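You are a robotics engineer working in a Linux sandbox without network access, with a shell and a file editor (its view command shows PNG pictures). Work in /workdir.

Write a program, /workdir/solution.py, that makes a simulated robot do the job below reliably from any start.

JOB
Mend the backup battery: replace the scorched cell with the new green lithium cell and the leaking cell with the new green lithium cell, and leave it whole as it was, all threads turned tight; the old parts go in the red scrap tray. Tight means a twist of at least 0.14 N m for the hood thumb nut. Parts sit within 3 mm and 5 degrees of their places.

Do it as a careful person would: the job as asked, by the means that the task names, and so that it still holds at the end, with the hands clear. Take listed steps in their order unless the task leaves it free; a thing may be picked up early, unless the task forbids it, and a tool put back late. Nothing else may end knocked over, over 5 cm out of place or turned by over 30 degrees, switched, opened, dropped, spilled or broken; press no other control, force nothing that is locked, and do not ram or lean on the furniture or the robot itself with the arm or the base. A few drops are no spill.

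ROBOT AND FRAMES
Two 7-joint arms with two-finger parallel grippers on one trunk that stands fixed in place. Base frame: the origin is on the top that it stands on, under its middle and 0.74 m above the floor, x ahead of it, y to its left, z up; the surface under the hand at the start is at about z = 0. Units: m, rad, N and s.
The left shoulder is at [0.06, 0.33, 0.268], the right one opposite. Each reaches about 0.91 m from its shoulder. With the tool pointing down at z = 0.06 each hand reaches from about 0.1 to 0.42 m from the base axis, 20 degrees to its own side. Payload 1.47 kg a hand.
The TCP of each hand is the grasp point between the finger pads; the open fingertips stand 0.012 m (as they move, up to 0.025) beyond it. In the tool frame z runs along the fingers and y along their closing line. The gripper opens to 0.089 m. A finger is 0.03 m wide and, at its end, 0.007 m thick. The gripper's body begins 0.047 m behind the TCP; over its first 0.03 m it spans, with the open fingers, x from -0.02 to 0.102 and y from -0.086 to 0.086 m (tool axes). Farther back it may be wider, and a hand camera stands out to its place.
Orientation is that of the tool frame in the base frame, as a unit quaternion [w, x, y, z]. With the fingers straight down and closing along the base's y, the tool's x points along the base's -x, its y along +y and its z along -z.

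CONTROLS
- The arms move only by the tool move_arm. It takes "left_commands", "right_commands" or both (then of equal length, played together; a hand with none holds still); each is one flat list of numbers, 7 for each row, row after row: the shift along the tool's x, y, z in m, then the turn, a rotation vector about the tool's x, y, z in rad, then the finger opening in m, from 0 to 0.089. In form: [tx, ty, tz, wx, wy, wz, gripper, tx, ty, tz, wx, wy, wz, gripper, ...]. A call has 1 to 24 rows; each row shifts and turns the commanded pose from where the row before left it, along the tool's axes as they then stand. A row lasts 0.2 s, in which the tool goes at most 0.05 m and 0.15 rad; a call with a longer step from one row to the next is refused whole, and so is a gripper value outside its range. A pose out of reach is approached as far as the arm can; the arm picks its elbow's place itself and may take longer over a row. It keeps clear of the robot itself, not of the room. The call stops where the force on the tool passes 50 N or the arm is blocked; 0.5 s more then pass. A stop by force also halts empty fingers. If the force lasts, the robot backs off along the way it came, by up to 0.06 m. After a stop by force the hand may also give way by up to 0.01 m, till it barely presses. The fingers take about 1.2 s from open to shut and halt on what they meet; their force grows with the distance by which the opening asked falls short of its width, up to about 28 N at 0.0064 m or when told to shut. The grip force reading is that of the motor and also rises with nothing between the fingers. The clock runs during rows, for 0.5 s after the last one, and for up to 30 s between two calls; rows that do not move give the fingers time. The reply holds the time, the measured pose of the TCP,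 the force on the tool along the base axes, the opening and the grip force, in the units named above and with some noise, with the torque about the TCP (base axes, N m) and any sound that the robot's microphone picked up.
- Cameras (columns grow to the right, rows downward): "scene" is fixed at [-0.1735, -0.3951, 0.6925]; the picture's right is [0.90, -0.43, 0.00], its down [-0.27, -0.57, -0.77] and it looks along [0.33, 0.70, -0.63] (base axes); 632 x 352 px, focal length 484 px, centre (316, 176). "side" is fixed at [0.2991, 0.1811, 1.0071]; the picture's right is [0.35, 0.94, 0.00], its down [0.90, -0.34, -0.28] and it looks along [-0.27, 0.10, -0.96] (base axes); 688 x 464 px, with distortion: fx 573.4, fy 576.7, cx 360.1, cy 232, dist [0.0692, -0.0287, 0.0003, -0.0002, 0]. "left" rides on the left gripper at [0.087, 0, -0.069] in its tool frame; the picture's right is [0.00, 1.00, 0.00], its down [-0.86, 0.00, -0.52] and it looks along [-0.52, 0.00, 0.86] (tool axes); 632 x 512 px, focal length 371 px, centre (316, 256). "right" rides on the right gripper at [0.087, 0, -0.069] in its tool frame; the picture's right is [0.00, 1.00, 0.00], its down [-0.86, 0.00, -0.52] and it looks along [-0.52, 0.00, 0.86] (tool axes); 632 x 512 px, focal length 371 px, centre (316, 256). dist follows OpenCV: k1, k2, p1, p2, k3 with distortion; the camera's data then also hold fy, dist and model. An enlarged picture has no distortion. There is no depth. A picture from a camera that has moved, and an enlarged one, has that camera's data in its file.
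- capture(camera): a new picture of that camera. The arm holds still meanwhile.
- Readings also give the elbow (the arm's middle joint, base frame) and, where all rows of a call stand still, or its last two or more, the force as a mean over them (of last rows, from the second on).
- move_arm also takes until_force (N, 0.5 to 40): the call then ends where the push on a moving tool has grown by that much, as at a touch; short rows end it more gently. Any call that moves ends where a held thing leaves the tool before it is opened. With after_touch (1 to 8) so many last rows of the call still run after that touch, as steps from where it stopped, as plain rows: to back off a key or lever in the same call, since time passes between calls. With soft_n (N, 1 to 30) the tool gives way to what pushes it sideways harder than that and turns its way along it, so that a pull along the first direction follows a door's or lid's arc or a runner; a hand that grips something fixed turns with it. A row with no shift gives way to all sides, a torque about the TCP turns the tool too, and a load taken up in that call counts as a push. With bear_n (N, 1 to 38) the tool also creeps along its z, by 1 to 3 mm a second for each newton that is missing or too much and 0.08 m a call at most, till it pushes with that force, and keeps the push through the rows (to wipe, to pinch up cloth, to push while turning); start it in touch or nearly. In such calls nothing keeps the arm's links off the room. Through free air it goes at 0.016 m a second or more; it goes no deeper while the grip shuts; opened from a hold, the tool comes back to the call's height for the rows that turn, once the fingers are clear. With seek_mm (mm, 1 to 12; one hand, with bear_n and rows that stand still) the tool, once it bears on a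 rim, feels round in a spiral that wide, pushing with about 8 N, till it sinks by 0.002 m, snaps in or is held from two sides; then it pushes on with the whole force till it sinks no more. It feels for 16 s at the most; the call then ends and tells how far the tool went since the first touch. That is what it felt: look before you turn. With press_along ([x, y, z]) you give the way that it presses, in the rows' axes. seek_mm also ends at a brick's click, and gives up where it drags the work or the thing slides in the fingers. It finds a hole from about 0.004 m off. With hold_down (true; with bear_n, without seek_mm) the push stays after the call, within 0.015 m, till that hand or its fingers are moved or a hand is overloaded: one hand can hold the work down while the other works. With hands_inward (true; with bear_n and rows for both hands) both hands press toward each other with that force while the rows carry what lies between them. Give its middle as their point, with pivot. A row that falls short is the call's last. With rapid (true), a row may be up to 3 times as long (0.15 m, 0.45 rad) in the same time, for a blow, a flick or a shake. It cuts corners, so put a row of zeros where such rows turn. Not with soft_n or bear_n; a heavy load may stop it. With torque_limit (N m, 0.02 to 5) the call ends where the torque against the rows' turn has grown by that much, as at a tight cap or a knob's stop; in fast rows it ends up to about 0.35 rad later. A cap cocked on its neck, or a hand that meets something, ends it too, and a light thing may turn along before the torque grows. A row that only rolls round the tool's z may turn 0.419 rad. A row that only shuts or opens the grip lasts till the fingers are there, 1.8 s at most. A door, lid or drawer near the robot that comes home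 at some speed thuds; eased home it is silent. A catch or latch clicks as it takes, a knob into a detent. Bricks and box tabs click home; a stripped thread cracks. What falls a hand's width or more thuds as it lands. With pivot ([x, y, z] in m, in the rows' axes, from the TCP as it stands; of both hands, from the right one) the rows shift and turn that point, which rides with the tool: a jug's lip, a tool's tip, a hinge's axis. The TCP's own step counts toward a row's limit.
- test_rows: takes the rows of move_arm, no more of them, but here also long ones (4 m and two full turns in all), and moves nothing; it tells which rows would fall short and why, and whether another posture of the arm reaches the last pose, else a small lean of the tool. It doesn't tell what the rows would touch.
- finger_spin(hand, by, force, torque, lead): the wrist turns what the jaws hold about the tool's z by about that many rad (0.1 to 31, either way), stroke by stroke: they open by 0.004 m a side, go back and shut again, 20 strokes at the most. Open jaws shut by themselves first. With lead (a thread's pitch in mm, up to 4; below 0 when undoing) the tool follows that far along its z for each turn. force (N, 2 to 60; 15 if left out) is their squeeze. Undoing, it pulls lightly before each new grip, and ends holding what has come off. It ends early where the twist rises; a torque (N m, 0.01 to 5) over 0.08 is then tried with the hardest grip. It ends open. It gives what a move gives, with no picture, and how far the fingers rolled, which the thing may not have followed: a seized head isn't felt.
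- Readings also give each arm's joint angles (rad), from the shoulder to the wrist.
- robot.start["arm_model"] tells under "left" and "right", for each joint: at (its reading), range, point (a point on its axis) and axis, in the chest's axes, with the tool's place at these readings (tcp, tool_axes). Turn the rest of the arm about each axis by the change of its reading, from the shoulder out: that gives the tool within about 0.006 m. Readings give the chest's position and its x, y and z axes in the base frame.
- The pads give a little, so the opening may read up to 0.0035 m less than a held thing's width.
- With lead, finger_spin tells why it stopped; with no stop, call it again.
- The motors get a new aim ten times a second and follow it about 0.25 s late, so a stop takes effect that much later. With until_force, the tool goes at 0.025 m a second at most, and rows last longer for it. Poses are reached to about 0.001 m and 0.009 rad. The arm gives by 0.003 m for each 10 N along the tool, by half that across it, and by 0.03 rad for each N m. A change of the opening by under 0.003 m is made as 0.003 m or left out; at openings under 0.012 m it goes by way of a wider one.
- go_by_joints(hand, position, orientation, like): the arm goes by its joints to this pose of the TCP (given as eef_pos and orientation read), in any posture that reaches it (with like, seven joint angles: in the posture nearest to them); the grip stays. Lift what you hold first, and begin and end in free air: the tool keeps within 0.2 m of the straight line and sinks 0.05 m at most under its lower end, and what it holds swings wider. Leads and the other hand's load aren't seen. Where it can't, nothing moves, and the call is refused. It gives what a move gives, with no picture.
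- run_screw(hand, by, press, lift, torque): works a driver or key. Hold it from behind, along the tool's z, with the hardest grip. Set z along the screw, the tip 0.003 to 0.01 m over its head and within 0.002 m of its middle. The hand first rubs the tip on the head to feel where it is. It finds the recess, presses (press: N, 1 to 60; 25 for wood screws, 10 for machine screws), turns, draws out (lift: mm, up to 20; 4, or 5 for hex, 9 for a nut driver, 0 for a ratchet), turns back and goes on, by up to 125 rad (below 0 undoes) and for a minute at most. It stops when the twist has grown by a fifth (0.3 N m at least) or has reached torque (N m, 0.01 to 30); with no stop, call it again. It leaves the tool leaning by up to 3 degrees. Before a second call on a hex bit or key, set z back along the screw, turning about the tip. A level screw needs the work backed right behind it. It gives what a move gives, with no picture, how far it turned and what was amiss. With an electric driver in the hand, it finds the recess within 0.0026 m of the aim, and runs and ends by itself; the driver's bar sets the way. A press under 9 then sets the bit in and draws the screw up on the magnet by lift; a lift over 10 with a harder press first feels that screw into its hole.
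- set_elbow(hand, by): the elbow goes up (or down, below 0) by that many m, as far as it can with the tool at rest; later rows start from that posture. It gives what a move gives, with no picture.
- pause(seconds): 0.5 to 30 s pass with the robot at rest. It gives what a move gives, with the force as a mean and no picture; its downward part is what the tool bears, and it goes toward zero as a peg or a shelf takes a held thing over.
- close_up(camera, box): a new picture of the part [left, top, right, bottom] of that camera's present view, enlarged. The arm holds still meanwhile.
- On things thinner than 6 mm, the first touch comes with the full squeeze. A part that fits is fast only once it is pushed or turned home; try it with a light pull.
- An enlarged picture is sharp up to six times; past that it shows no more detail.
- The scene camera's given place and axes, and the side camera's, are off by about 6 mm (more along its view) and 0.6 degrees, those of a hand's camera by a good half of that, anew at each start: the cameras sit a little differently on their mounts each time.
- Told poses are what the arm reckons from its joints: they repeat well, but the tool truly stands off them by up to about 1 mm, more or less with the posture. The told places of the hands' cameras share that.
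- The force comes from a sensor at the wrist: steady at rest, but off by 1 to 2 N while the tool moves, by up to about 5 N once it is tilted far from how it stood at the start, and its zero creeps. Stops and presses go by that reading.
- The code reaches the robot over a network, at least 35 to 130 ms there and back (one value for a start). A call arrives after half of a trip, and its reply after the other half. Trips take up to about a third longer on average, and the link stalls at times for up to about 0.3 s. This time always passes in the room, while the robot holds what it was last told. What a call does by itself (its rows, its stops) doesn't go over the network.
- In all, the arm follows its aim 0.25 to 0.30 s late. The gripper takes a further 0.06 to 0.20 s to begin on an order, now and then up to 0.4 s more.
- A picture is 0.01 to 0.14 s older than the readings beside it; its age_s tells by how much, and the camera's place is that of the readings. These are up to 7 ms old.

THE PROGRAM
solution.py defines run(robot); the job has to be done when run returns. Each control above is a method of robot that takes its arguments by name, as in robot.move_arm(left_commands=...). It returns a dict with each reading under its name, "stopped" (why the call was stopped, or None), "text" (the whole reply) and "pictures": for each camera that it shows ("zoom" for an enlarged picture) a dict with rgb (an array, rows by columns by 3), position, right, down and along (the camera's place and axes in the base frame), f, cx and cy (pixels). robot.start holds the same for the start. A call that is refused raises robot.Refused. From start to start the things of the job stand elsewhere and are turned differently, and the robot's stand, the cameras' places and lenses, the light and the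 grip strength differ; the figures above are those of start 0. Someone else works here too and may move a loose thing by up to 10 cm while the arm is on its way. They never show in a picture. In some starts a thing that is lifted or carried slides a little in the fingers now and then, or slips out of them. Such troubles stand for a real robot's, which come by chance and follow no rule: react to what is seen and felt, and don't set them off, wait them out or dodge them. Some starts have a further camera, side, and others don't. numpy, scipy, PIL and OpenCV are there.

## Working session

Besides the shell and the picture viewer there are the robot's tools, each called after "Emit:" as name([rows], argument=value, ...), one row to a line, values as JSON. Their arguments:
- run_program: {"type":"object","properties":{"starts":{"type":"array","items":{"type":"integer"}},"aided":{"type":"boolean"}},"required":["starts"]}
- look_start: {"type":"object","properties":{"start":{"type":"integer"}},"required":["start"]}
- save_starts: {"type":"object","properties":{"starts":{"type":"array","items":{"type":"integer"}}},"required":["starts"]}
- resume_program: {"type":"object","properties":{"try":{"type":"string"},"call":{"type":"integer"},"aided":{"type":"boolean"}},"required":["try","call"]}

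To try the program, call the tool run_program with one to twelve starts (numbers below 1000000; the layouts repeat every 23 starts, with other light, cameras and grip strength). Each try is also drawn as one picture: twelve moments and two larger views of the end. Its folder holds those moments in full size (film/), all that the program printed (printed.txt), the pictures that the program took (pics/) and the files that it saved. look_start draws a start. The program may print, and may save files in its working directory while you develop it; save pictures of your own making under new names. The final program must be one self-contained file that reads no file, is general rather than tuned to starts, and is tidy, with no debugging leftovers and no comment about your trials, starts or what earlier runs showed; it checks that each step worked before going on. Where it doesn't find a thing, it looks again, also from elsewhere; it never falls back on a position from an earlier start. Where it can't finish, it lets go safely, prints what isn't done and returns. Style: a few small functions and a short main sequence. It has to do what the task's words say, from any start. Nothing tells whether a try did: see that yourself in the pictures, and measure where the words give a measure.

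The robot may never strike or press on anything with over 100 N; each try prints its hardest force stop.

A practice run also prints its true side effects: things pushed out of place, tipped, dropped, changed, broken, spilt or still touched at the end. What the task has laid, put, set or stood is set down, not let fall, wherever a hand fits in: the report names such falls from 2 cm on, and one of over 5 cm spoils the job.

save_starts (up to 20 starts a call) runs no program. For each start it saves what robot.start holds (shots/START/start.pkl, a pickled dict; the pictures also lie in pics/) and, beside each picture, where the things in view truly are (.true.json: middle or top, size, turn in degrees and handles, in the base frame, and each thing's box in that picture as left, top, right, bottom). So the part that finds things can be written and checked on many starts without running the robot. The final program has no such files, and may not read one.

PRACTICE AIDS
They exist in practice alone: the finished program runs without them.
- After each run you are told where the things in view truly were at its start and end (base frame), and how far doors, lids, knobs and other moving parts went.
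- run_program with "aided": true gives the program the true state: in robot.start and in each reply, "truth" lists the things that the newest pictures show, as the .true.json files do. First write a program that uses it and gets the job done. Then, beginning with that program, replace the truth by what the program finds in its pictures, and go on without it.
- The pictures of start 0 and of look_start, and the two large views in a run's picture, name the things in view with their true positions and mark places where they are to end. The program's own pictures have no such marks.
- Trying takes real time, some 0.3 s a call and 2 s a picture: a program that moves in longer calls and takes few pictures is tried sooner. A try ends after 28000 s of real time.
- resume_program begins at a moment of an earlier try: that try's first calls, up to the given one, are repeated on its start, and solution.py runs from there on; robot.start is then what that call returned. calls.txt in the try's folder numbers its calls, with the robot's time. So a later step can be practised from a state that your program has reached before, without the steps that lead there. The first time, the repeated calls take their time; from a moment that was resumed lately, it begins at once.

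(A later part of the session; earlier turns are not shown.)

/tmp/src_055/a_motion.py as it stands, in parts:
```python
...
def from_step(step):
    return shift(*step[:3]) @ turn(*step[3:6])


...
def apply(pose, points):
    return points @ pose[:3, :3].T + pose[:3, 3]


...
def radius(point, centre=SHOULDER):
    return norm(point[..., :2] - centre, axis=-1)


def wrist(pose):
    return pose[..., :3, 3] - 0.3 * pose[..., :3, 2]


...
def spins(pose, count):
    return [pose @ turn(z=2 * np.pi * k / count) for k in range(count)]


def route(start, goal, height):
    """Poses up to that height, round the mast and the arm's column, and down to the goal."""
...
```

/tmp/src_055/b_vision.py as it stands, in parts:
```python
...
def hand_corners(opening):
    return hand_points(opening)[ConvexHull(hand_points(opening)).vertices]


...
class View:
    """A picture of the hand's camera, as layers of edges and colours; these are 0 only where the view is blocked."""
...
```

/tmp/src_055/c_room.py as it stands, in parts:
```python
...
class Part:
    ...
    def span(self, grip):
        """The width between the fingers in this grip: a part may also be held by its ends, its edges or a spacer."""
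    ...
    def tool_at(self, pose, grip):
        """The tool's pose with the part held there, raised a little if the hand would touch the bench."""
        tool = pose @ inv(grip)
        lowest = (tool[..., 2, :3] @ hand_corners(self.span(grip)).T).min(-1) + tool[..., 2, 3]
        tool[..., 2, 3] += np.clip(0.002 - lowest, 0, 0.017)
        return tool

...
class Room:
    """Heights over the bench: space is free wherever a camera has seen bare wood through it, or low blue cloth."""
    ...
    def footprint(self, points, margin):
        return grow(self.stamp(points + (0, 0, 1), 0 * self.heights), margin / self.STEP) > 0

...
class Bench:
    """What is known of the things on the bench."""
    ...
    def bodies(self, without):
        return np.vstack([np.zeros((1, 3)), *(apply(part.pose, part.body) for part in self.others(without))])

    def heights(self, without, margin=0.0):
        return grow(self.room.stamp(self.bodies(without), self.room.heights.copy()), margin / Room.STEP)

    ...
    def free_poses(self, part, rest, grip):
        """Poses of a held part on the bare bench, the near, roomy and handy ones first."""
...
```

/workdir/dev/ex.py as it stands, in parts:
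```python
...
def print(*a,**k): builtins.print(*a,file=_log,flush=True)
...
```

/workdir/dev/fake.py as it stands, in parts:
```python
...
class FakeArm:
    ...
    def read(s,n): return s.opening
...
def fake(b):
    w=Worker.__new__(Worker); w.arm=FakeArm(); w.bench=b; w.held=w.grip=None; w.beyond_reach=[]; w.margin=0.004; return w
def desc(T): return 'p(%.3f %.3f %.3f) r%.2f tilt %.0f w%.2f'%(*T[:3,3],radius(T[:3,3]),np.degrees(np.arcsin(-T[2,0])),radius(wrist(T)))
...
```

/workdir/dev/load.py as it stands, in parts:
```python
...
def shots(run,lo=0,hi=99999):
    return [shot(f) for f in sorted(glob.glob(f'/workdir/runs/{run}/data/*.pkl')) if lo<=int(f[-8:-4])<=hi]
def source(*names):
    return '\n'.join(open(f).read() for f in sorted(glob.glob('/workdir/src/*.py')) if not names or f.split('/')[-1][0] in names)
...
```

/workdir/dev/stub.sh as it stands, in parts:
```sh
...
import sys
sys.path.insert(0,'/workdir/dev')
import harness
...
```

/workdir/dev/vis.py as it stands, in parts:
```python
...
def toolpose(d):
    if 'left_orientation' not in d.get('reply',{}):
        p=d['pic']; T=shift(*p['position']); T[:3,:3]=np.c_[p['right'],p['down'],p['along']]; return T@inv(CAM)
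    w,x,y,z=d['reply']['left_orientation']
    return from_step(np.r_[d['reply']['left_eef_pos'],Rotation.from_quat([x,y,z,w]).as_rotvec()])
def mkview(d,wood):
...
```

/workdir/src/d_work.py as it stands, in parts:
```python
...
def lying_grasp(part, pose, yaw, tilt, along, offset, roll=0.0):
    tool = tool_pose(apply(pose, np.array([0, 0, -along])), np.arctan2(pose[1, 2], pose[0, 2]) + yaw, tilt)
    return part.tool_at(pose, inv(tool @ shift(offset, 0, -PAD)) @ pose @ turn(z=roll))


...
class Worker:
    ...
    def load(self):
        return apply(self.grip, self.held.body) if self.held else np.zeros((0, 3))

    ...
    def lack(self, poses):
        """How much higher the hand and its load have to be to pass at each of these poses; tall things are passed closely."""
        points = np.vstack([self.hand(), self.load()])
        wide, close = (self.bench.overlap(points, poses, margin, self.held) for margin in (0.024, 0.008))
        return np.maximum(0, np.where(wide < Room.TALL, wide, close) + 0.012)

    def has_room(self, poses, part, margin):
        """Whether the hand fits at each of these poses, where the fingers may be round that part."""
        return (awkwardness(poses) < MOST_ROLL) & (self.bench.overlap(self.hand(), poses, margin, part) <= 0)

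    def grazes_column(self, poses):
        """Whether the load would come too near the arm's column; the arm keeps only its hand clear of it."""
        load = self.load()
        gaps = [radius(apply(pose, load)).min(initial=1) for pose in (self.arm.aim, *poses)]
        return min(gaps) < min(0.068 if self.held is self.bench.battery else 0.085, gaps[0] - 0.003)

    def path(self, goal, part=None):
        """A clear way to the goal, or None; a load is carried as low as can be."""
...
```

```bash
cd /workdir && head -40 runs/058_start414/log.txt | cut -c1-330; echo; grep -n "" runs/058_start413/log.txt | grep -v -E '#[0-9]+ (capture|[0-9/]+ set_)' | sed -n '48,135p' | cut -c1-260
```

```text
cwd /workdir/runs/058_start414
#1 3/1 move r 14  p [0.3652, -0.1375, 0.3639] F [0.1, 0.0, 0.3] Tz 0.0 w 0.0888 J [-1.4, 0.7, 2.3, 2.0, -0.5, 1.6, -1.7] STOP stopped in row 8 (right hand): the arm was blocked (forearm on somethi the right forearm leant on something, up to 150 N hardest press of base, trunk or arm so far: 120 N stops so far: 1
===== survey 0 @1
#2 4/2 move l 1  p [0.376, 0.5431, 0.3525] F [-0.6, 0.1, 0.2] Tz 0.0 w 0.0888 J [-0.9, -0.3, 0.2, 2.0, 0.1, 1.5, 2.5]  hardest press of base, trunk or arm so far: 120 N stops so far: 1
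#3 5/2 move l 1  p [0.376, 0.5431, 0.3525] F [-0.7, 0.1, 0.2] Tz 0.01 w 0.0888 J [-0.9, -0.3, 0.2, 2.0, 0.1, 1.5, 2.5]  hardest press of base, trunk or arm so far: 120 N stops so far: 1
#4 7/3 move l 8  p [0.3763, 0.5428, 0.3529] F [-0.3, 0.3, 0.1] Tz 0.0 w 0.0888 J [-0.7, -0.3, 0.1, 2.0, 0.0, 1.5, 1.5]  hardest press of base, trunk or arm so far: 120 N stops so far: 1
#6 9/4 move l 6  p [0.2539, 0.5126, 0.3401] F [-0.6, -0.3, 0.3] Tz 0.01 w 0.0888 J [-0.7, -0.7, -0.1, 2.3, -0.0, 1.5, 1.1]  hardest press of base, trunk or arm so far: 120 N stops so far: 1
#7 capture
#9 12/6 move l 12  p [0.2858, 0.2885, 0.34] F [-0.6, 0.4, -0.2] Tz 0.01 w 0.0888 J [-0.5, -1.0, 0.4, 2.4, 0.3, 1.7, 1.5]  hardest press of base, trunk or arm so far: 120 N stops so far: 1
#10 capture
#12 15/8 move l 12  p [0.2827, 0.0564, 0.3397] F [-0.3, 0.5, 0.6] Tz 0.01 w 0.0888 J [-0.4, -0.8, 0.8, 2.1, 0.6, 1.6, 1.6]  hardest press of base, trunk or arm so far: 120 N stops so far: 1
#13 17/8 set_ l 0 {'by': 0.3} p [0.2834, 0.0576, 0.3395] F [-0.6, 0.4, -0.1] Tz 0.0 w 0.0888 J [0.7, -0.4, 0.1, 2.1, 0.1, 1.4, 2.1] 
#14 capture
   (1 tests failed; last: left hand would fall short: row 4, 5, 6 (row 4: the arm would meet the other arm; short by 0.005 m and 0.035 rad; no clear posture reaches the last pose from he)
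#17 20/11 move l 11  p [0.4112, 0.0074, 0.3394] F [-0.6, -0.1, 0.2] Tz 0.01 w 0.0888 J [0.7, -0.0, 0.0, 1.7, 0.0, 1.4, 0.8]  hardest press of base, trunk or arm so far: 120 N stops so far: 1
#18 capture
#20 23/12 move l 8  p [0.4402, 0.2716, 0.3404] F [0.0, 0.0, 0.2] Tz 0.01 w 0.0888 J [0.5, -0.3, -0.3, 2.0, -0.1, 1.4, 0.3]  hardest press of base, trunk or arm so far: 120 N stops so far: 1
#21 capture
#23 26/14 move l 12  p [0.3535, 0.498, 0.3404] F [-0.5, 0.2, 0.1] Tz 0.01 w 0.0888 J [0.4, -0.6, -0.6, 2.1, -0.4, 1.5, -0.3]  hardest press of base, trunk or arm so far: 120 N stops so far: 1
#24 27/15 set_ l 0 {'by': 0.3} p [0.3536, 0.498, 0.3395] F [-0.6, 0.2, 0.2] Tz 0.01 w 0.0888 J [0.1, -0.5, -0.4, 2.2, -0.2, 1.5, -0.5] 
#25 capture
#27 30/17 move l 13  p [0.2782, 0.365, 0.3399] F [-0.5, 0.1, 0.5] Tz 0.01 w 0.0888 J [0.4, -1.0, -0.3, 2.4, -0.2, 1.7, -1.2]  hardest press of base, trunk or arm so far: 120 N stops so far: 1
#28 capture
#30 34/19 move l 12  p [0.2836, 0.1164, 0.3391] F [-0.5, 0.2, 0.2] Tz 0.01 w 0.0888 J [0.6, -0.6, 0.1, 2.2, 0.1, 1.5, -0.7]  hardest press of base, trunk or arm so far: 120 N stops so far: 1
#31 capture
#33 37/21 move l 12  p [0.2806, -0.0165, 0.3329] F [-0.4, 0.8, -0.1] Tz 0.01 w 0.0888 J [0.6, -0.2, 0.3, 2.0, 0.1, 1.4, -0.6] STOP stopped in row 9 (right hand): the arm was blocked (hand on the other  the right forearm leant on something, up to 117 N hardest press of base, trunk or arm so far: 120 N stops so far: 2
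TROUBLE the arm stopped: stopped in row 9 (right hand): the arm was blocked (hand on the other arm) 
===== survey 1 @33
#34 38/21 move l 1  p [0.2805, -0.0166, 0.3329] F [-0.3, 0.6, 0.0] Tz 0.01 w 0.0888 J [0.6, -0.2, 0.3, 2.0, 0.1, 1.4, -0.6]  hardest press of base, trunk or arm so far: 120 N stops so far: 2
#35 40/22 move l 4 {'until_force': 12} p [0.281, -0.0154, 0.3486] F [0.4, -0.2, -0.8] Tz 0.09 w 0.0888 J [0.6, -0.2, 0.3, 1.9, 0.1, 1.5, -0.6] STOP stopped in row 4 (left hand): the force on the tool changed by as much hardest press of base, trunk or arm so far: 120 N stops so far: 2
TROUBLE the arm stopped: stopped in row 4 (left hand): the force on the tool changed by as much as was asked (hand on the other arm) 
===== survey 2 @35
#36 41/22 move l 1  p [0.2806, -0.016, 0.3479] F [1.2, 0.2, -2.5] Tz 0.15 w 0.0888 J [0.6, -0.2, 0.3, 1.9, 0.1, 1.5, -0.6]  hardest press of base, trunk or arm so far: 120 N stops so far: 2
#37 42/23 move l 4 {'until_force': 12} p [0.2808, -0.0152, 0.3576] F [0.3, 0.0, -0.7] Tz 0.05 w 0.0888 J [0.6, -0.2, 0.3, 1.9, 0.1, 1.5, -0.5] STOP stopped in row 3 (left hand): the force on the tool changed by as much hardest press of base, trunk or arm so far: 120 N stops so far: 2
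TROUBLE the arm stopped: stopped in row 3 (left hand): the force on the tool changed by as much as was asked (hand on the other arm) 
===== survey 3 @37
#38 43/23 move l 1  p [0.2808, -0.0147, 0.357] F [-0.3, 0.2, 0.1] Tz 0.02 w 0.0888 J [0.6, -0.2, 0.3, 1.9, 0.1, 1.5, -0.5]  hardest press of base, trunk or arm so far: 120 N stops so far: 2
#39 45/24 move l 4 {'until_force': 12} p [0.281, -0.0145, 0.3677] F [-0.1, 0.1, -2.2] Tz 0.04 w 0.0888 J [0.6, -0.2, 0.3, 1.8, 0.1, 1.6, -0.5] STOP stopped in row 3 (left hand): the force on the tool changed by as much the right forearm leant on something, up to 6 N hardest press of base, trunk or arm so far: 120 N stops so far:
TROUBLE the arm stopped: stopped in row 3 (left hand): the force on the tool changed by as much as was asked (hand on the other arm) 
===== survey 4 @39

71:#76 102/93 move l 1  p [0.2743, 0.4468, 0.0713] F [0.2, -0.9, -0.4] Tz -0.06 w 0.0347 J [-0.3, -0.1, -0.1, 2.7, -0.2, 1.0, -0.2] 
72:#78 104/93 move l 5  p [0.2738, 0.3466, 0.0712] F [0.2, -0.8, -0.2] Tz -0.05 w 0.0347 J [-0.1, -0.2, 0.1, 2.7, -0.0, 1.0, -0.0] 
73:#79 106/94 move l 4 {'until_force': 4} p [0.2741, 0.3469, 0.0314] F [0.2, -0.8, -0.3] Tz -0.05 w 0.0347 J [-0.1, -0.1, 0.1, 2.8, -0.0, 0.9, -0.0] 
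74:#80 107/94 move l 2  p [0.2742, 0.3469, 0.0317] F [0.2, -0.8, -0.2] Tz -0.05 w 0.0347 J [-0.1, -0.1, 0.1, 2.8, -0.0, 0.9, -0.0] 
75:   arrived [0.15 -0.26 -0.54 -2.60 0.50 0.08]
77:   between 0.646
78:#82 109/95 move l 1  p [0.2742, 0.3469, 0.0316] F [0.2, -0.7, -0.3] Tz -0.04 w 0.0175 J [-0.1, -0.1, 0.1, 2.8, -0.0, 0.9, -0.0] 
79:#83 110/96 move l 2 {'until_force': 12} p [0.2739, 0.3466, 0.0432] F [0.4, -0.8, -0.9] Tz -0.05 w 0.0175 J [-0.1, -0.1, 0.1, 2.8, -0.0, 0.9, -0.0] 
81:   grip new cell 0.666 0.668 [1.25 -0.21 -2.57]
82:#87 116/100 move l 21  p [0.2875, 0.373, 0.0864] F [-0.2, 1.6, -0.8] Tz -0.06 w 0.0175 J [0.6, -0.6, -1.7, 2.8, 0.3, 1.0, -2.4] 
85:   grip new cell 0.578 0.584 [2.00 -0.41 -1.73]
86:#91 119/102 move l 3  p [0.2881, 0.3737, 0.0584] F [-0.2, 1.4, -0.8] Tz -0.04 w 0.0175 J [1.0, -0.4, -2.0, 2.8, 0.6, 1.0, -2.7] 
88:#93 122/103 move l 1 {'until_force': 4} p [0.2876, 0.3736, 0.0582] F [-0.3, 1.4, -0.9] Tz -0.03 w 0.0175 J [1.5, -0.2, -2.5, 2.7, 0.8, 1.2, -2.9] 
89:#94 123/103 move l 2  p [0.2876, 0.3737, 0.0582] F [-0.2, 1.4, -1.0] Tz -0.04 w 0.0175 J [1.5, -0.2, -2.5, 2.7, 0.8, 1.2, -2.9] 
90:   arrived [-0.15 -0.47 -0.01 -1.44 -2.39 2.32]
91:#95 125/104 move l 11 {'until_force': 4} p [0.2871, 0.3737, 0.0456] F [0.0, 1.7, 0.6] Tz -0.04 w 0.0175 J [1.5, -0.3, -2.5, 2.7, 0.8, 1.1, -2.9] STOP stopped in row 9 (left hand): the force on the tool changed by as much
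92:   lower True -0.731
93:#96 126/105 move l 1  p [0.2871, 0.3737, 0.0456] F [-0.3, 1.4, -0.3] Tz -0.04 w 0.0347 J [1.5, -0.3, -2.5, 2.7, 0.8, 1.1, -2.9] 
94:#97 128/105 move l 4 {'until_force': 12} p [0.287, 0.3731, 0.0855] F [-0.3, 1.4, -0.7] Tz -0.03 w 0.0347 J [1.4, -0.1, -2.5, 2.8, 0.8, 1.3, -2.8] 
96:confirm new cell 0.479 [0.82 -0.14 0.09] [0.2967 0.3521 0.0651] -67.646
97:#100 130/106 move l 1  p [0.2871, 0.3732, 0.0854] F [-0.4, 1.6, -0.6] Tz -0.03 w 0.0347 J [1.4, -0.1, -2.5, 2.8, 0.8, 1.3, -2.8] 
98:   (4 tests failed; last: left hand would fall short: row 9, 10 (row 9: the arm would meet the robot's body; short by 0.023 m and 0.07 rad; another posture of the arm reaches the last po)
99:#106 131/108 move l 1  p [0.287, 0.3732, 0.0854] F [-0.3, 1.5, -0.6] Tz -0.04 w 0.0347 J [1.4, -0.1, -2.5, 2.8, 0.8, 1.3, -2.8] 
100:#108 137/110 move l 21  p [0.1642, 0.2142, 0.0851] F [0.1, -0.8, -0.4] Tz -0.05 w 0.0347 J [-0.1, -0.7, 0.7, 3.0, 0.7, 1.3, 0.1] 
103:   (3 tests failed; last: left hand would fall short: row 3, 4 (row 3: the arm would meet the robot's body; short by 0.024 m and 0.0 rad; no clear posture reaches the last pose from here)
104:#115 141/112 move l 4  p [0.1648, 0.2135, 0.1443] F [0.2, -0.7, -0.5] Tz -0.05 w 0.0347 J [0.2, -0.8, 0.2, 2.9, 0.4, 1.4, 0.4] 
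106:polarity 0.477 0.326
107:confirm new cell 0.619 [-0.73 0.03 -0.54] [0.0975 0.2559 0.0083] -174.092
108:   (4 tests failed; last: left hand would fall short: row 3 (row 3: the arm would meet the robot's body; short by 0.074 m and 0.0 rad; another posture of the arm reaches the last pose))
109:#122 142/113 move l 1  p [0.1648, 0.2135, 0.1443] F [0.3, -0.7, -0.5] Tz -0.04 w 0.0347 J [0.2, -0.8, 0.2, 2.9, 0.4, 1.4, 0.4] 
110:#124 144/114 move l 3  p [0.1573, 0.2618, 0.1441] F [0.0, -1.0, -0.5] Tz -0.07 w 0.0347 J [0.2, -0.9, 0.1, 3.0, 0.2, 1.5, 0.3] 
111:#125 149/115 move l 12 {'until_force': 4} p [0.1575, 0.2619, 0.0323] F [0.2, -0.8, -0.3] Tz -0.05 w 0.0347 J [0.2, -0.5, 0.2, 3.1, 0.3, 0.9, 0.2] 
112:#126 150/116 move l 2  p [0.1576, 0.262, 0.0324] F [0.1, -0.7, -0.3] Tz -0.04 w 0.0347 J [0.2, -0.5, 0.2, 3.1, 0.3, 0.9, 0.2] 
113:   arrived [-0.52 0.08 -0.99 -2.84 -0.15 3.33]
115:   between 0.313
116:#128 152/117 move l 1  p [0.1575, 0.262, 0.0324] F [0.1, -0.7, -0.3] Tz -0.04 w 0.0175 J [0.2, -0.5, 0.2, 3.1, 0.3, 0.9, 0.2] 
117:#129 153/117 move l 2 {'until_force': 12} p [0.1574, 0.2622, 0.0434] F [0.4, -0.9, -1.0] Tz -0.05 w 0.0175 J [0.2, -0.6, 0.2, 3.1, 0.3, 1.0, 0.2] 
119:   grip new cell 0.274 0.300 [13.70 -0.82 6.44]
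120:   (3 tests failed; last: left hand would fall short: row 2, 3, 4, 5, 6, 7, 8, 9, 10 (row 2: the arm would meet the robot's body; short by 0.009 m and 0.07 rad; another posture of the ar)
121:#134 157/121 move l 7  p [0.1573, 0.2619, 0.3408] F [0.3, -0.7, -0.9] Tz -0.05 w 0.0175 J [0.1, -0.9, 0.1, 2.4, 0.2, 2.1, 0.3]  the left upper arm leant on something, up to 4 N
122:   (2 tests failed; last: left hand would fall short: row 2, 3, 4, 5, 6, 7, 8, 9, 10 (row 2: the arm would meet the robot's body; short by 0.009 m and 0.07 rad; another posture of the ar)
123:#140 163/126 move l 24  p [0.1611, 0.4916, 0.3409] F [0.5, 0.6, -0.1] Tz -0.04 w 0.0179 J [-1.1, -1.1, -0.3, 2.5, 0.2, 1.6, 1.7]  the left upper arm leant on something, up to 10 N
125:   grip new cell 0.184 0.393 [13.40 -0.28 10.27]
126:   SLID
127:TROUBLE there is no clear way down 
128:===== stand up spares 1 @141
129:#142 164/127 move l 1  p [0.1613, 0.4913, 0.3409] F [0.4, 0.4, -0.2] Tz -0.03 w 0.0179 J [-1.1, -1.1, -0.3, 2.5, 0.2, 1.6, 1.7] 
130:#143 166/128 move l 4 {'until_force': 12} p [0.1611, 0.4912, 0.3755] F [0.3, 0.4, -0.3] Tz -0.04 w 0.0179 J [-1.1, -1.0, -0.3, 2.4, 0.2, 1.7, 1.7] 
132:   grip new cell 0.413 0.413 [0.3338 0.5816 -0.3108]
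133:#145 168/130 move l 1  p [0.161, 0.4914, 0.3753] F [0.4, 0.4, -0.3] Tz -0.04 w 0.0179 J [-1.1, -1.0, -0.3, 2.4, 0.2, 1.7, 1.7] 
134:#146 170/131 move l 1  p [0.161, 0.4914, 0.3753] F [0.4, 0.6, -0.1] Tz -0.05 w 0.0179 J [-1.1, -1.0, -0.3, 2.4, 0.2, 1.7, 1.7] 
135:TROUBLE there is no place for the new cell 
136:===== stand up spares 2 @146
137:#147 171/132 move l 1  p [0.161, 0.4914, 0.3753] F [0.4, 0.3, -0.2] Tz -0.03 w 0.0179 J [-1.1, -1.0, -0.3, 2.4, 0.2, 1.7, 1.7] 
138:#148 173/132 move l 4 {'until_force': 12} p [0.1611, 0.4914, 0.4103] F [0.3, 0.5, -0.5] Tz -0.04 w 0.0179 J [-1.0, -1.0, -0.2, 2.3, 0.2, 1.8, 1.7] 
140:   grip new cell 0.406 0.407 [0.67 -0.02 -1.78]
141:#150 175/135 move l 1  p [0.161, 0.4914, 0.4108] F [0.4, 0.4, -0.4] Tz -0.03 w 0.0179 J [-1.0, -1.0, -0.2, 2.3, 0.2, 1.8, 1.7] 
142:#151 176/136 move l 1  p [0.161, 0.4914, 0.4108] F [0.4, 0.5, -0.4] Tz -0.04 w 0.0179 J [-1.0, -1.0, -0.2, 2.3, 0.2, 1.8, 1.7] 
143:TROUBLE there is no place for the new cell 
144:===== stand up spares 3 @151
145:#152 177/137 move l 1  p [0.161, 0.4914, 0.4108] F [0.4, 0.5, -0.4] Tz -0.04 w 0.0179 J [-1.0, -1.0, -0.2, 2.3, 0.2, 1.8, 1.7] 
146:#153 179/138 move l 4 {'until_force': 12} p [0.1606, 0.4913, 0.4455] F [0.7, 0.4, -0.2] Tz -0.04 w 0.0179 J [-1.0, -0.9, -0.2, 2.2, 0.3, 1.8, 1.7] 
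148:   grip new cell 0.391 0.413 [-4.63 0.63 4.89]
149:#155 181/140 move l 1  p [0.1605, 0.4914, 0.4454] F [0.5, 0.5, -0.1] Tz -0.04 w 0.0179 J [-1.0, -0.9, -0.2, 2.2, 0.3, 1.8, 1.7] 
150:#156 183/142 move l 1  p [0.1605, 0.4914, 0.4454] F [0.6, 0.5, -0.2] Tz -0.04 w 0.0179 J [-1.0, -0.9, -0.2, 2.2, 0.3, 1.8, 1.7] 
151:TROUBLE there is no place for the new cell 
152:===== stand up spares 4 @156
153:#157 184/142 move l 1  p [0.1606, 0.4914, 0.4454] F [0.7, 0.5, -0.1] Tz -0.04 w 0.0179 J [-1.0, -0.9, -0.2, 2.2, 0.3, 1.8, 1.7] 
154:#158 186/143 move l 4 {'until_force': 12} p [0.1611, 0.491, 0.4805] F [0.3, 0.5, -0.2] Tz -0.04 w 0.0179 J [-1.0, -0.9, -0.2, 2.0, 0.3, 1.9, 1.8] 
156:   grip new cell 0.406 0.406 [1.28 0.43 -1.17]
157:#160 188/145 move l 1  p [0.1611, 0.491, 0.4802] F [0.1, 0.6, -0.2] Tz -0.04 w 0.0179 J [-1.0, -0.9, -0.2, 2.0, 0.3, 1.9, 1.8] 
158:#161 189/147 move l 1  p [0.1611, 0.491, 0.4802] F [0.2, 0.6, -0.2] Tz -0.04 w 0.0179 J [-1.0, -0.9, -0.2, 2.0, 0.3, 1.9, 1.8] 
159:TROUBLE there is no place for the new cell 
160:===== stand up spares 5 @161
161:#162 190/147 move l 1  p [0.161, 0.491, 0.4802] F [0.3, 0.6, -0.2] Tz -0.04 w 0.0179 J [-1.0, -0.9, -0.2, 2.0, 0.3, 1.9, 1.8] 
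162:#163 192/148 move l 4 {'until_force': 12} p [0.1611, 0.4919, 0.5152] F [0.3, 0.3, -0.2] Tz -0.03 w 0.0179 J [-1.0, -0.8, -0.2, 1.9, 0.3, 2.0, 1.8] 
164:   grip new cell 0.403 0.420 [-5.25 0.30 5.48]
165:#165 194/150 move l 1  p [0.161, 0.4918, 0.5151] F [0.4, 0.3, 0.0] Tz -0.03 w 0.0179 J [-1.0, -0.8, -0.2, 1.9, 0.3, 2.0, 1.8] 
166:#166 196/151 move l 1  p [0.161, 0.4918, 0.5151] F [0.3, 0.4, 0.0] Tz -0.03 w 0.0179 J [-1.0, -0.8, -0.2, 1.9, 0.3, 2.0, 1.8] 
167:TROUBLE there is no place for the new cell 
168:===== stand up spares 6 @166
169:#167 197/152 move l 1  p [0.161, 0.4918, 0.5151] F [0.3, 0.4, -0.1] Tz -0.03 w 0.0179 J [-1.0, -0.8, -0.2, 1.9, 0.3, 2.0, 1.8] 
170:#168 199/153 move l 4 {'until_force': 12} p [0.1611, 0.4914, 0.55] F [0.2, 0.5, -0.3] Tz -0.04 w 0.0179 J [-1.0, -0.7, -0.3, 1.7, 0.3, 2.1, 1.8] 
172:   grip new cell 0.408 0.408 [-0.1599 -0.0136 0.2287]
173:#170 200/155 move l 1  p [0.1611, 0.4914, 0.5499] F [0.4, 0.5, -0.3] Tz -0.04 w 0.0179 J [-1.0, -0.7, -0.3, 1.7, 0.3, 2.1, 1.8] 
174:#171 202/156 move l 1  p [0.1611, 0.4914, 0.5499] F [0.3, 0.6, -0.2] Tz -0.04 w 0.0179 J [-1.0, -0.7, -0.3, 1.7, 0.3, 2.1, 1.8] 
175:TROUBLE there is no place for the new cell 
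176:===== stand up spares 7 @171
```

View /workdir/runs/058_start414/film.png

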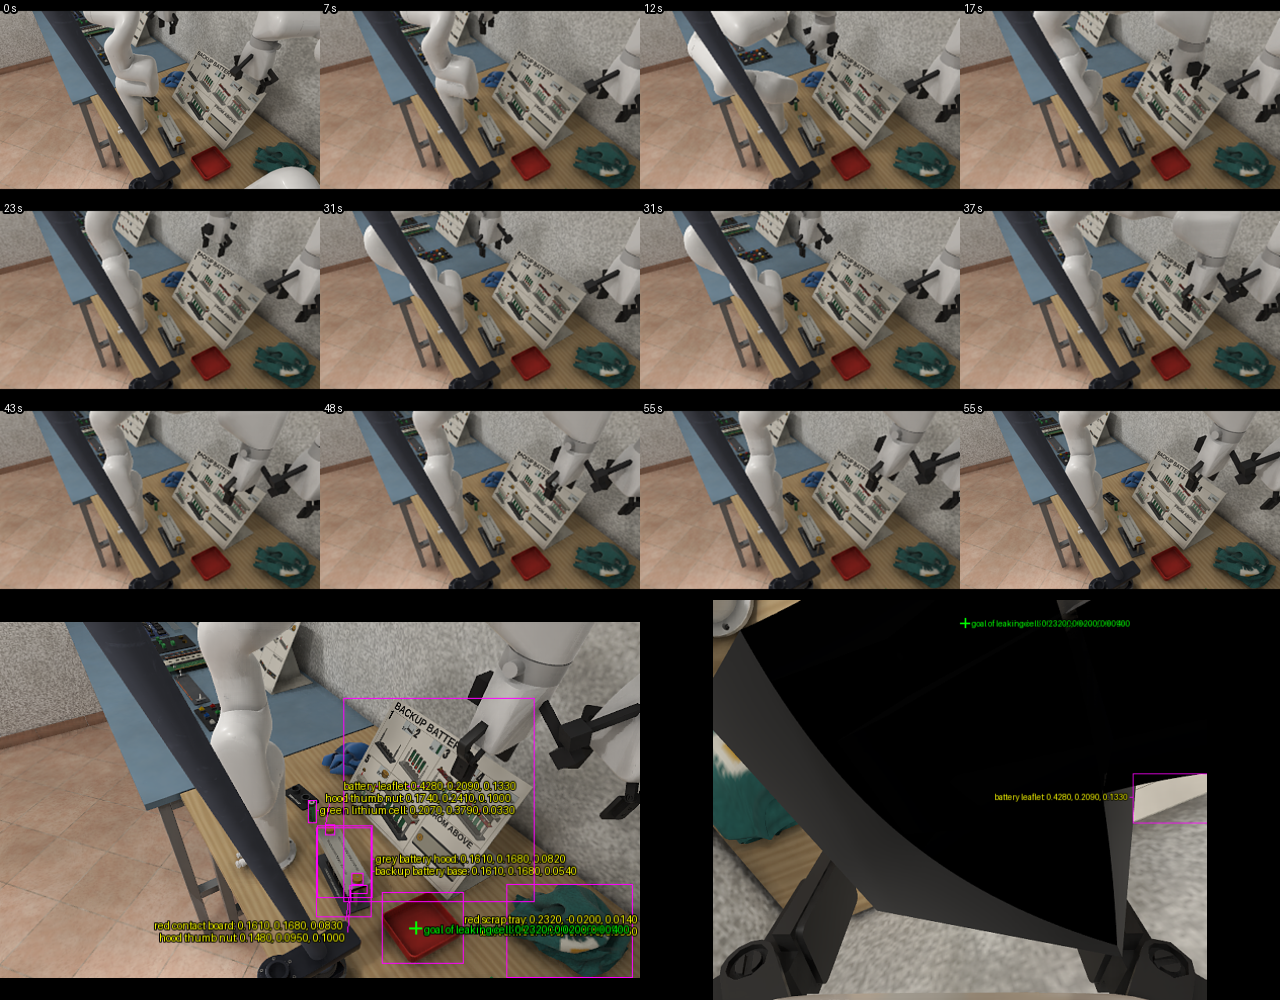

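Emit:
save_starts(starts=[414,413])

```text
shots/414: start.pkl, pics/000_scene.true.json, pics/000_right.true.json, pics/000_left.true.json, pics/000_side.true.json
shots/413: start.pkl, pics/000_scene.true.json, pics/000_right.true.json, pics/000_left.true.json, pics/000_side.true.json
```

```bash
cd /workdir && python3 - <<'E'
import pickle,glob,numpy as np
rows=[]
for f in glob.glob('shots/*/start.pkl'):
    s=pickle.load(open(f,'rb')); n=int(f.split('/')[1])
    rows.append((n%23,n,np.round(s['right_eef_pos'],2).tolist(),np.round(s['right_joint angles'],1).tolist(),np.round(s['right_elbow'],2).tolist()))
rows.sort()
seen={}
for r in rows:
    seen.setdefault(r[0],[]).append(r)
for k,v in seen.items():
    J=np.array([r[3] for r in v]); P=np.array([r[2] for r in v])
    print(k,len(v),v[0][1:],'spread J %.2f P %.3f'%(np.ptp(J,axis=0).max(),np.ptp(P,axis=0).max()))
for r in rows:
    if r[1] in (414,413): print(r)
E
grep -h "^#1 " runs/0[345]*/log.txt | grep -o "J \[[^]]*\].*" | sort | uniq -c | sort -rn | cut -c1-200 | head -40
```

```text
0 4 (0, [0.32, 0.05, 0.37], [0.9, -0.0, 0.1, 1.7, 0.0, 1.5, -2.2], [0.08, -0.3, 0.56]) spread J 1.50 P 0.140
1 4 (1, [0.39, -0.04, 0.32], [0.6, -0.1, 0.1, 1.9, 0.0, 1.4, -2.4], [0.07, -0.32, 0.57]) spread J 0.50 P 0.120
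2 4 (2, [0.39, 0.05, 0.27], [0.8, 0.1, 0.1, 1.8, -0.0, 1.2, -2.3], [0.11, -0.27, 0.56]) spread J 0.50 P 0.080
3 4 (3, [0.39, 0.04, 0.31], [0.7, 0.0, 0.1, 1.8, -0.0, 1.3, -2.3], [0.11, -0.28, 0.56]) spread J 0.20 P 0.080
4 4 (4, [0.39, 0.05, 0.32], [0.8, 0.1, 0.1, 1.7, -0.0, 1.4, -2.3], [0.11, -0.27, 0.56]) spread J 0.30 P 0.070
5 4 (5, [0.39, 0.04, 0.3], [0.8, 0.1, 0.1, 1.8, -0.0, 1.3, -2.3], [0.11, -0.28, 0.56]) spread J 0.20 P 0.070
6 4 (6, [0.46, 0.01, 0.36], [0.5, 0.2, 0.2, 1.4, -0.0, 1.5, -2.4], [0.14, -0.27, 0.55]) spread J 0.20 P 0.040
7 4 (7, [0.46, 0.03, 0.3], [0.6, 0.2, 0.2, 1.6, -0.0, 1.4, -2.4], [0.15, -0.26, 0.54]) spread J 0.30 P 0.070
8 4 (8, [0.5, 0.05, 0.27], [0.6, 0.4, 0.2, 1.5, -0.1, 1.3, -2.4], [0.18, -0.24, 0.52]) spread J 0.30 P 0.110
9 4 (9, [0.46, 0.03, 0.26], [0.6, 0.2, 0.1, 1.7, -0.0, 1.3, -2.4], [0.15, -0.26, 0.54]) spread J 0.40 P 0.070
10 4 (10, [0.39, 0.03, 0.37], [0.8, 0.0, 0.1, 1.6, -0.0, 1.5, -2.3], [0.1, -0.28, 0.56]) spread J 0.40 P 0.070
11 4 (11, [0.39, 0.04, 0.28], [0.7, 0.1, 0.1, 1.8, -0.0, 1.3, -2.3], [0.11, -0.28, 0.56]) spread J 0.10 P 0.030
12 4 (12, [0.39, 0.03, 0.35], [0.8, 0.0, 0.1, 1.6, -0.0, 1.5, -2.3], [0.1, -0.28, 0.56]) spread J 0.30 P 0.080
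13 4 (13, [0.39, 0.05, 0.29], [0.8, 0.1, 0.1, 1.8, -0.0, 1.3, -2.3], [0.11, -0.27, 0.56]) spread J 0.40 P 0.080
14 4 (14, [0.46, 0.01, 0.32], [0.5, 0.2, 0.2, 1.6, -0.0, 1.4, -2.4], [0.14, -0.27, 0.55]) spread J 0.30 P 0.100
15 3 (15, [0.5, -0.03, 0.3], [0.1, 0.2, 0.5, 1.6, -0.1, 1.3, -2.5], [0.16, -0.29, 0.55]) spread J 0.70 P 0.110
16 3 (16, [0.45, 0.08, 0.29], [0.8, 0.3, 0.1, 1.4, -0.0, 1.4, -2.3], [0.16, -0.23, 0.53]) spread J 0.30 P 0.070
17 3 (17, [0.46, 0.04, 0.27], [0.6, 0.2, 0.1, 1.6, -0.0, 1.3, -2.4], [0.15, -0.26, 0.54]) spread J 0.20 P 0.100
18 3 (18, [0.38, 0.08, 0.31], [0.8, 0.1, 0.1, 1.6, -0.0, 1.4, -2.2], [0.12, -0.26, 0.55]) spread J 0.20 P 0.070
19 3 (19, [0.46, 0.01, 0.26], [0.5, 0.2, 0.2, 1.7, -0.0, 1.2, -2.4], [0.14, -0.27, 0.55]) spread J 0.30 P 0.100
20 3 (20, [0.39, 0.06, 0.34], [0.8, 0.1, 0.1, 1.6, -0.0, 1.4, -2.3], [0.12, -0.27, 0.55]) spread J 0.30 P 0.060
21 3 (21, [0.39, 0.05, 0.3], [0.8, 0.1, 0.1, 1.8, -0.0, 1.3, -2.3], [0.11, -0.28, 0.56]) spread J 0.40 P 0.080
22 4 (22, [0.54, -0.0, 0.28], [0.3, 0.4, 0.4, 1.4, -0.2, 1.4, -2.4], [0.2, -0.27, 0.52]) spread J 0.30 P 0.080
(0, 414, [0.39, 0.03, 0.33], [-0.5, 0.4, 1.6, 1.7, -0.4, 1.5, -2.0], [0.19, -0.35, 0.53])
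(22, 413, [0.46, 0.03, 0.34], [0.6, 0.2, 0.1, 1.5, -0.0, 1.5, -2.4], [0.15, -0.26, 0.54])
     29 J [0.1, -0.7, -0.3, 2.2, -0.2, 1.6, -1.7] 
     14 J [0.0, -0.7, -0.2, 2.2, -0.1, 1.6, -1.7] 
      8 J [0.2, -0.7, -0.3, 2.2, -0.2, 1.6, -1.6] 
      8 J [-0.0, -0.7, -0.2, 2.2, -0.1, 1.6, -1.7] 
      6 J [-0.1, -0.7, -0.2, 2.2, -0.1, 1.6, -1.8] 
      5 J [0.2, -0.7, -0.3, 2.2, -0.2, 1.6, -1.7] 
      4 J [-0.2, -0.7, -0.1, 2.2, -0.1, 1.6, -1.8] 
      3 J [-0.3, -0.7, -0.1, 2.2, -0.0, 1.6, -1.9] 
      3 J [-0.0, -0.7, -0.2, 2.3, -0.1, 1.6, -1.8] 
      2 J [0.1, -0.7, -0.2, 2.2, -0.2, 1.6, -1.7] 
      2 J [0.0, -0.7, -0.2, 2.2, -0.2, 1.6, -1.7] 
      2 J [-0.1, -0.7, -0.1, 2.2, -0.1, 1.6, -1.8] 
      2 J [-0.0, -0.7, -0.2, 2.3, -0.1, 1.6, -1.7] 
      1 J [-1.4, 0.7, 2.3, 2.0, -0.5, 1.6, -1.7] STOP stopped in row 8 (right hand): the arm was blocked (forearm on somethi the right forearm leant on something, up to 150 N hardest press of base, tr
      1 J [-0.3, -0.7, -0.1, 2.3, -0.0, 1.6, -1.9] 
      1 J [-0.3, -0.7, -0.0, 2.3, -0.0, 1.6, -1.9] 
      1 J [-0.1, -0.7, -0.2, 2.3, -0.1, 1.6, -1.8] 
      1 J [-0.0, -0.7, -0.2, 2.2, -0.1, 1.6, -1.8] 
```

```bash
cd /workdir && cat dev/load.py dev/fake.py | cut -c1-200; cat dev/strip.py | head -20 | cut -c1-200; python3 dev/strip.py 058_start413 112 160 1 /tmp/s.png
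```

```text
import pickle,glob,sys,numpy as np,cv2,json
def shot(f):
    d=pickle.load(open(f,'rb')); d['file']=f; d['n']=int(f[-8:-4])
    if 'png' in d['pic']: d['pic']['rgb']=cv2.imdecode(d['pic']['png'],1)
    return d
def shots(run,lo=0,hi=99999):
    return [shot(f) for f in sorted(glob.glob(f'/workdir/runs/{run}/data/*.pkl')) if lo<=int(f[-8:-4])<=hi]
def source(*names):
    return '\n'.join(open(f).read() for f in sorted(glob.glob('/workdir/src/*.py')) if not names or f.split('/')[-1][0] in names)
def pic(path):
    p=json.load(open(path+'.json')); p={k:(np.array(v) if isinstance(v,list) else v) for k,v in p.items()}
    p['rgb']=cv2.imread(path+'.png')[...,::-1].copy(); return p
from ik import *
class FakeArm:
    def __init__(s): s.q=np.array([-0.56,-0.8,0,2.3,0,1.6,-0.56]); s.aim=fk(s.q)[0]; s.opening=0.034; s.tests=0
    def fingers(s,o): s.opening=o
    def unfold(s): print('     unfold'); s.q=np.array([-0.56,-0.8,0,2.3,0,1.6,-0.56]); s.aim=fk(s.q)[0]
    def read(s,n): return s.opening
    def reaches(s,poses): s.tests+=1; return track(s.q,poses)[1]
    def go(s,poses): s.q,ok=track(s.q,poses); s.aim=poses[-1]; return ok
def fake(b):
    w=Worker.__new__(Worker); w.arm=FakeArm(); w.bench=b; w.held=w.grip=None; w.beyond_reach=[]; w.margin=0.004; return w
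def desc(T): return 'p(%.3f %.3f %.3f) r%.2f tilt %.0f w%.2f'%(*T[:3,3],radius(T[:3,3]),np.degrees(np.arcsin(-T[2,0])),radius(wrist(T)))
def raise_cell(w,c):
    for k in range(3):
        if c.pose[2,2]>0.9 and w.choose(c,lambda t:t[2,2]<-0.999) is not None: return True
        tool=w.choose(c)
        if tool is None: print('     no grasp'); return False
        w.arm.go(w.path(tool,c)); print('     grasp',desc(tool),w.arm.q.round(1)); w.held=c; w.grip=inv(tool)@c.pose; w.arm.go([shift(z=0.012)@tool])
        w.check_grip=lambda:0; w.approach=lambda g:0
        def put(goal):
            t=goal@inv(w.grip); w.arm.go(w.path(t)); print('     put  ',desc(t),'up' if goal[2,2]>0.9 else 'lying',w.arm.q.round(1)); c.pose=goal; w.held=None; w.arm.go([shift(z=0.04)@t])
        w.put=put; t0=time.process_time()
        try: w.park()
        except Trouble as e: print('    ',e); w.held=None; return False
        finally: print('      %.1fs'%(time.process_time()-t0),w.arm.tests)
import time
"""usage: strip.py RUN lo hi [step]: the hand pictures in that range of numbers."""
import sys,glob,cv2,numpy as np
run,lo,hi=sys.argv[1],int(sys.argv[2]),int(sys.argv[3]); step=int(sys.argv[4]) if len(sys.argv)>4 else 1
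F=sorted((int(f.split('/')[-1].split('_')[0]),f) for f in glob.glob(f'/workdir/runs/{run}/pics/*_left.png'))
out=[]
for n,f in [x for x in F if lo<=x[0]<=hi][::step][:20]:
    im=cv2.resize(cv2.imread(f),(300,243),interpolation=cv2.INTER_AREA); cv2.putText(im,str(n),(4,16),0,0.55,(0,255,255),2); out.append(im)
while len(out)%5: out.append(out[0]*0)
cv2.imwrite(sys.argv[5] if len(sys.argv)>5 else '/tmp/m.png',np.vstack([np.hstack(out[i:i+5]) for i in range(0,len(out),5)]))
```

View /tmp/s.png

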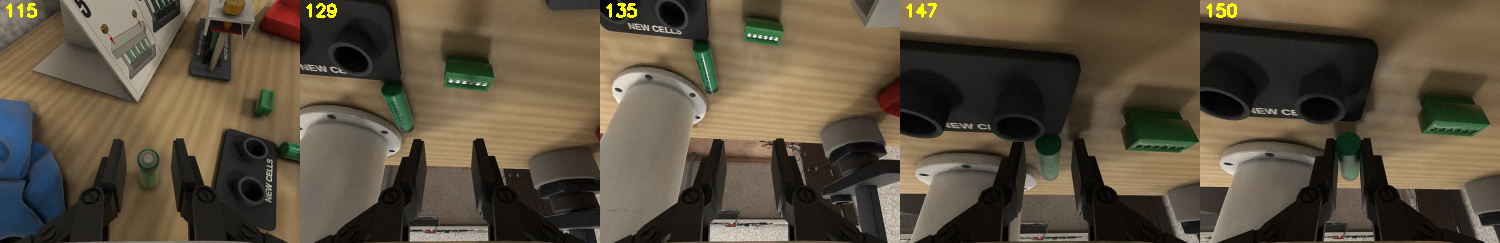

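```bash
cd /workdir && python3 dev/strip.py 058_start413 151 200 1 /tmp/s.png; cat > /tmp/t413.py <<'E'
import sys; sys.path.insert(0,'/workdir/dev')
from load import *
note=lambda *a,**k:None
exec(source())
exec(open('/workdir/dev/fake.py').read())
S=shots('058_start413')
for d in S:
    if d['n']>=126:
        st=d['state']; r=d['reply']; w_,x,y,z=r['left_orientation']
        T=from_step(np.r_[r['left_eef_pos'],Rotation.from_quat([x,y,z,w_]).as_rotvec()])
        tr=[(o['centre'],o.get('tilt'),o.get('yaw')) for o in d['truth'] or [] if 'lithium' in o['name'] and norm(np.array(o['centre'])-T[:3,3])<0.08]
        print(d['n'],desc(T),st['held'],None if st['grip'] is None else (apply(st['grip'],np.array([0,0,-0.0325]))*1000).round(1),st['grip'][:3,2].round(2),'true',[((apply(inv(T),np.array(c))*1000).round(1),t) for c,t,y in tr])
d=[d for d in S if d['n']>=144][0]; st=d['state']; View.mount=st['mount']
b=Bench()
for p,(k,pose,m,seat) in zip(b.parts,st['parts']): p.pose,p.mounted,p.seat=pose,m,seat
b.room=Room([View(s['pic'],st['wood']) for s in S[:16]]); b.room.heights[b.room.footprint(b.bodies(None),0.012)]=0
w=fake(b); w.held=part=b.parts[st['held']]; w.grip=st['grip']
for name,rest in [('up',part.upright)]+[('lying',r) for r in spins(part.lying,2)]:
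    t=rest@inv(w.grip); goals=np.array(b.free_poses(part,rest,w.grip)).reshape(-1,4,4)
    print(name,t[2,:4].round(3),len(goals), len(goals) and w.has_room(part.tool_at(goals,w.grip),part,0.012).sum(), (t[2,:3]@hand_corners(part.span(w.grip)).T).min()+t[2,3])
E
python3 /tmp/t413.py; grep -n "def hand_corners" -A14 src/b_vision.py; grep -n "def finger_reach" -A22 src/b_vision.py
```

```text
127 p(0.158 0.262 0.032) r0.12 tilt 25 w0.23 None [-2.6 -0.  26.9] [ 0.9   0.   -0.43] true [(array([-15.1,   0.1,  33. ]), 90)]
130 p(0.157 0.262 0.043) r0.12 tilt 25 w0.23 8 [-14.9   0.   33.6] [-0.9   0.    0.43] true [(array([-15. ,   0.3,  32.9]), 90)]
141 p(0.161 0.492 0.341) r0.19 tilt 26 w0.20 8 [-14.9   0.   33.6] [-0.9   0.    0.43] true [(array([ 8. ,  0.9, 47.1]), 151)]
144 p(0.161 0.491 0.376) r0.19 tilt 25 w0.20 8 [-1.5 -0.1 43.9] [-0.91 -0.    0.43] true [(array([ 8.1,  1.7, 47.6]), 151)]
149 p(0.161 0.491 0.410) r0.19 tilt 25 w0.20 8 [-1.5 -0.1 43.9] [-0.91 -0.    0.43] true [(array([ 7.4,  0.6, 46.6]), 151)]
154 p(0.161 0.491 0.446) r0.19 tilt 25 w0.20 8 [-1.5 -0.1 43.9] [-0.91 -0.    0.43] true [(array([ 8.3,  0.5, 47.5]), 151)]
159 p(0.161 0.491 0.480) r0.19 tilt 25 w0.20 8 [-1.5 -0.1 43.9] [-0.91 -0.    0.43] true [(array([ 8.4,  0.6, 46.4]), 151)]
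164 p(0.161 0.492 0.515) r0.19 tilt 25 w0.20 8 [-1.5 -0.1 43.9] [-0.91 -0.    0.43] true [(array([ 7.9,  1. , 47.4]), 151)]
169 p(0.161 0.491 0.550) r0.19 tilt 25 w0.20 8 [-1.5 -0.1 43.9] [-0.91 -0.    0.43] true [(array([ 7.7,  0.6, 47.3]), 151)]
174 p(0.161 0.491 0.585) r0.19 tilt 25 w0.20 8 [-1.5 -0.1 43.9] [-0.91 -0.    0.43] true [(array([ 8.1,  0.4, 46.9]), 151)]
up [-0.905 -0.003  0.425  0.012] 0 0 -0.1714232730850156
lying [-0.425  0.002 -0.905  0.048] 4857 699 0.0189962323747274
lying [ 0.425 -0.002  0.905 -0.03 ] 0 0 -0.3541969445015206
89:def hand_corners(opening):
90-    return hand_points(opening)[ConvexHull(hand_points(opening)).vertices]
91-
92-
93-def chroma(rgb):
94-    light = np.log(cv2.GaussianBlur(rgb.astype(np.float32), (0, 0), 1.0) + 6)
95-    return cv2.transform(light, np.array([(1, -1, 0), (0, 1, -1), (0, 1, 0)], np.float32))
96-
97-
98-def edge_layers(rgb):
99-    """How clearly an edge of each direction runs through each pixel, from 0 to 1."""
100-    smooth = cv2.GaussianBlur(rgb.astype(np.float32), (0, 0), 0.9)
101-    gx, gy = (cv2.Sobel(smooth, -1, *order) / 8 for order in ((1, 0), (0, 1)))
102-    xx, xy, yy = (cv2.transform(a * b, np.ones((1, 3))) for a, b in ((gx, gx), (gx, gy), (gy, gy)))
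103-    nearby = cv2.blur(cv2.dilate(xx + yy, np.ones((5, 5))), (5, 5)) + (1.5 + 0.025 * smooth[..., 1]) ** 2
68:def finger_reach(opening):
69-    return np.interp(opening, [0.02, 0.04, 0.055, 0.07, WIDE], [0.0253, 0.0243, 0.0221, 0.0189, 0.0125])
70-
71-
72-def finger_boxes(opening):
73-    tip = finger_reach(opening)
74-    return [box((-0.015, side * (opening / 2 + inner), tip - back), (0.015, side * (opening / 2 + outer), tip - front))
75-            for side in (-1, 1)
76-            for inner, outer, front, back in ((0, 0.007, 0, 0.022), (0, 0.013, 0.022, 0.06), (0.005, 0.042, 0.045, 0.075))]
77-
78-
79-@functools.cache
80-def hand_points(opening):
81-    """Points on the fingers, their knuckles, the gripper's body, the camera and the wrist."""
82-    knuckles = 0.052 + 0.38 * opening
83-    return np.vstack([*finger_boxes(opening), box((-0.02, -knuckles, -0.077), (0.02, knuckles, -0.04)),
84-                      box((-0.02, -0.055, -0.077), (0.04, 0.055, -0.047)), box((0.04, -0.023, -0.105), (0.118, 0.023, -0.052)),
85-                      box((-0.06, -0.048, -0.33), (0.048, 0.048, -0.077), 0.015)])
86-
87-
88-@functools.cache
89-def hand_corners(opening):
90-    return hand_points(opening)[ConvexHull(hand_points(opening)).vertices]
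```

```bash
cd /workdir && cat >> /tmp/t413.py <<'E'
r=d['reply']; w_,x,y,z=r['left_orientation']; w.arm.aim=from_step(np.r_[r['left_eef_pos'],Rotation.from_quat([x,y,z,w_]).as_rotvec()]); w.arm.q=np.array(r['left_joint angles'])
for rest, way in itertools.product(spins(part.lying, 2), RAISING_GRIPS['cell'][:2]):
    later = inv(lying_grasp(part, rest, *way)) @ rest
    g0=b.free_poses(part, rest, w.grip)
    goals = np.array([goal for goal in g0 if radius(wrist(goal @ inv(later))) > 0.26]).reshape(-1,4,4)
    if not len(goals): print(way,len(g0),0); continue
    a=w.has_room(part.tool_at(goals,w.grip),part,0.012); c=w.has_room(part.tool_at(goals,later),part,0.012)
    print(way,len(g0),len(goals),a.sum(),c.sum(),(a&c).sum())
    for g in goals[a&c][:5]:
        t=part.tool_at(g,w.grip); ps=route(w.arm.aim,t,0.376); print('  ',desc(t),w.grazes_column(ps),w.lack(ps[:-1]).max(), w.path(t) is not None, w.path(part.tool_at(g,later)) is not None)
E
python3 /tmp/t413.py | tail -n +14
```

```text
(0, -0.96, 0.025, 0) 4857 2892 440 72 10
   p(0.193 0.502 0.048) r0.22 tilt 25 w0.21 False 0.0 True True
   p(0.181 0.502 0.048) r0.21 tilt 25 w0.21 False 0.0 True True
   p(0.169 0.502 0.048) r0.20 tilt 25 w0.21 False 0.0 True True
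   p(0.287 0.423 0.048) r0.25 tilt 25 w0.33 True 0.0 False True
   p(0.169 0.490 0.048) r0.19 tilt 25 w0.20 False 0.0 True True
(3.141592653589793, 0.44, 0.025, 0) 4857 2473 390 136 5
   p(0.181 0.502 0.048) r0.21 tilt 25 w0.21 False 0.0 True False
   p(0.169 0.502 0.048) r0.20 tilt 25 w0.21 False 0.0 True False
   p(0.181 0.490 0.048) r0.20 tilt 25 w0.20 False 0.0 True False
   p(0.169 0.490 0.048) r0.19 tilt 25 w0.20 False 0.0 True False
   p(0.157 0.502 0.048) r0.20 tilt 25 w0.21 False 0.0 True False
(0, -0.96, 0.025, 0) 0 0
(3.141592653589793, 0.44, 0.025, 0) 0 0
```

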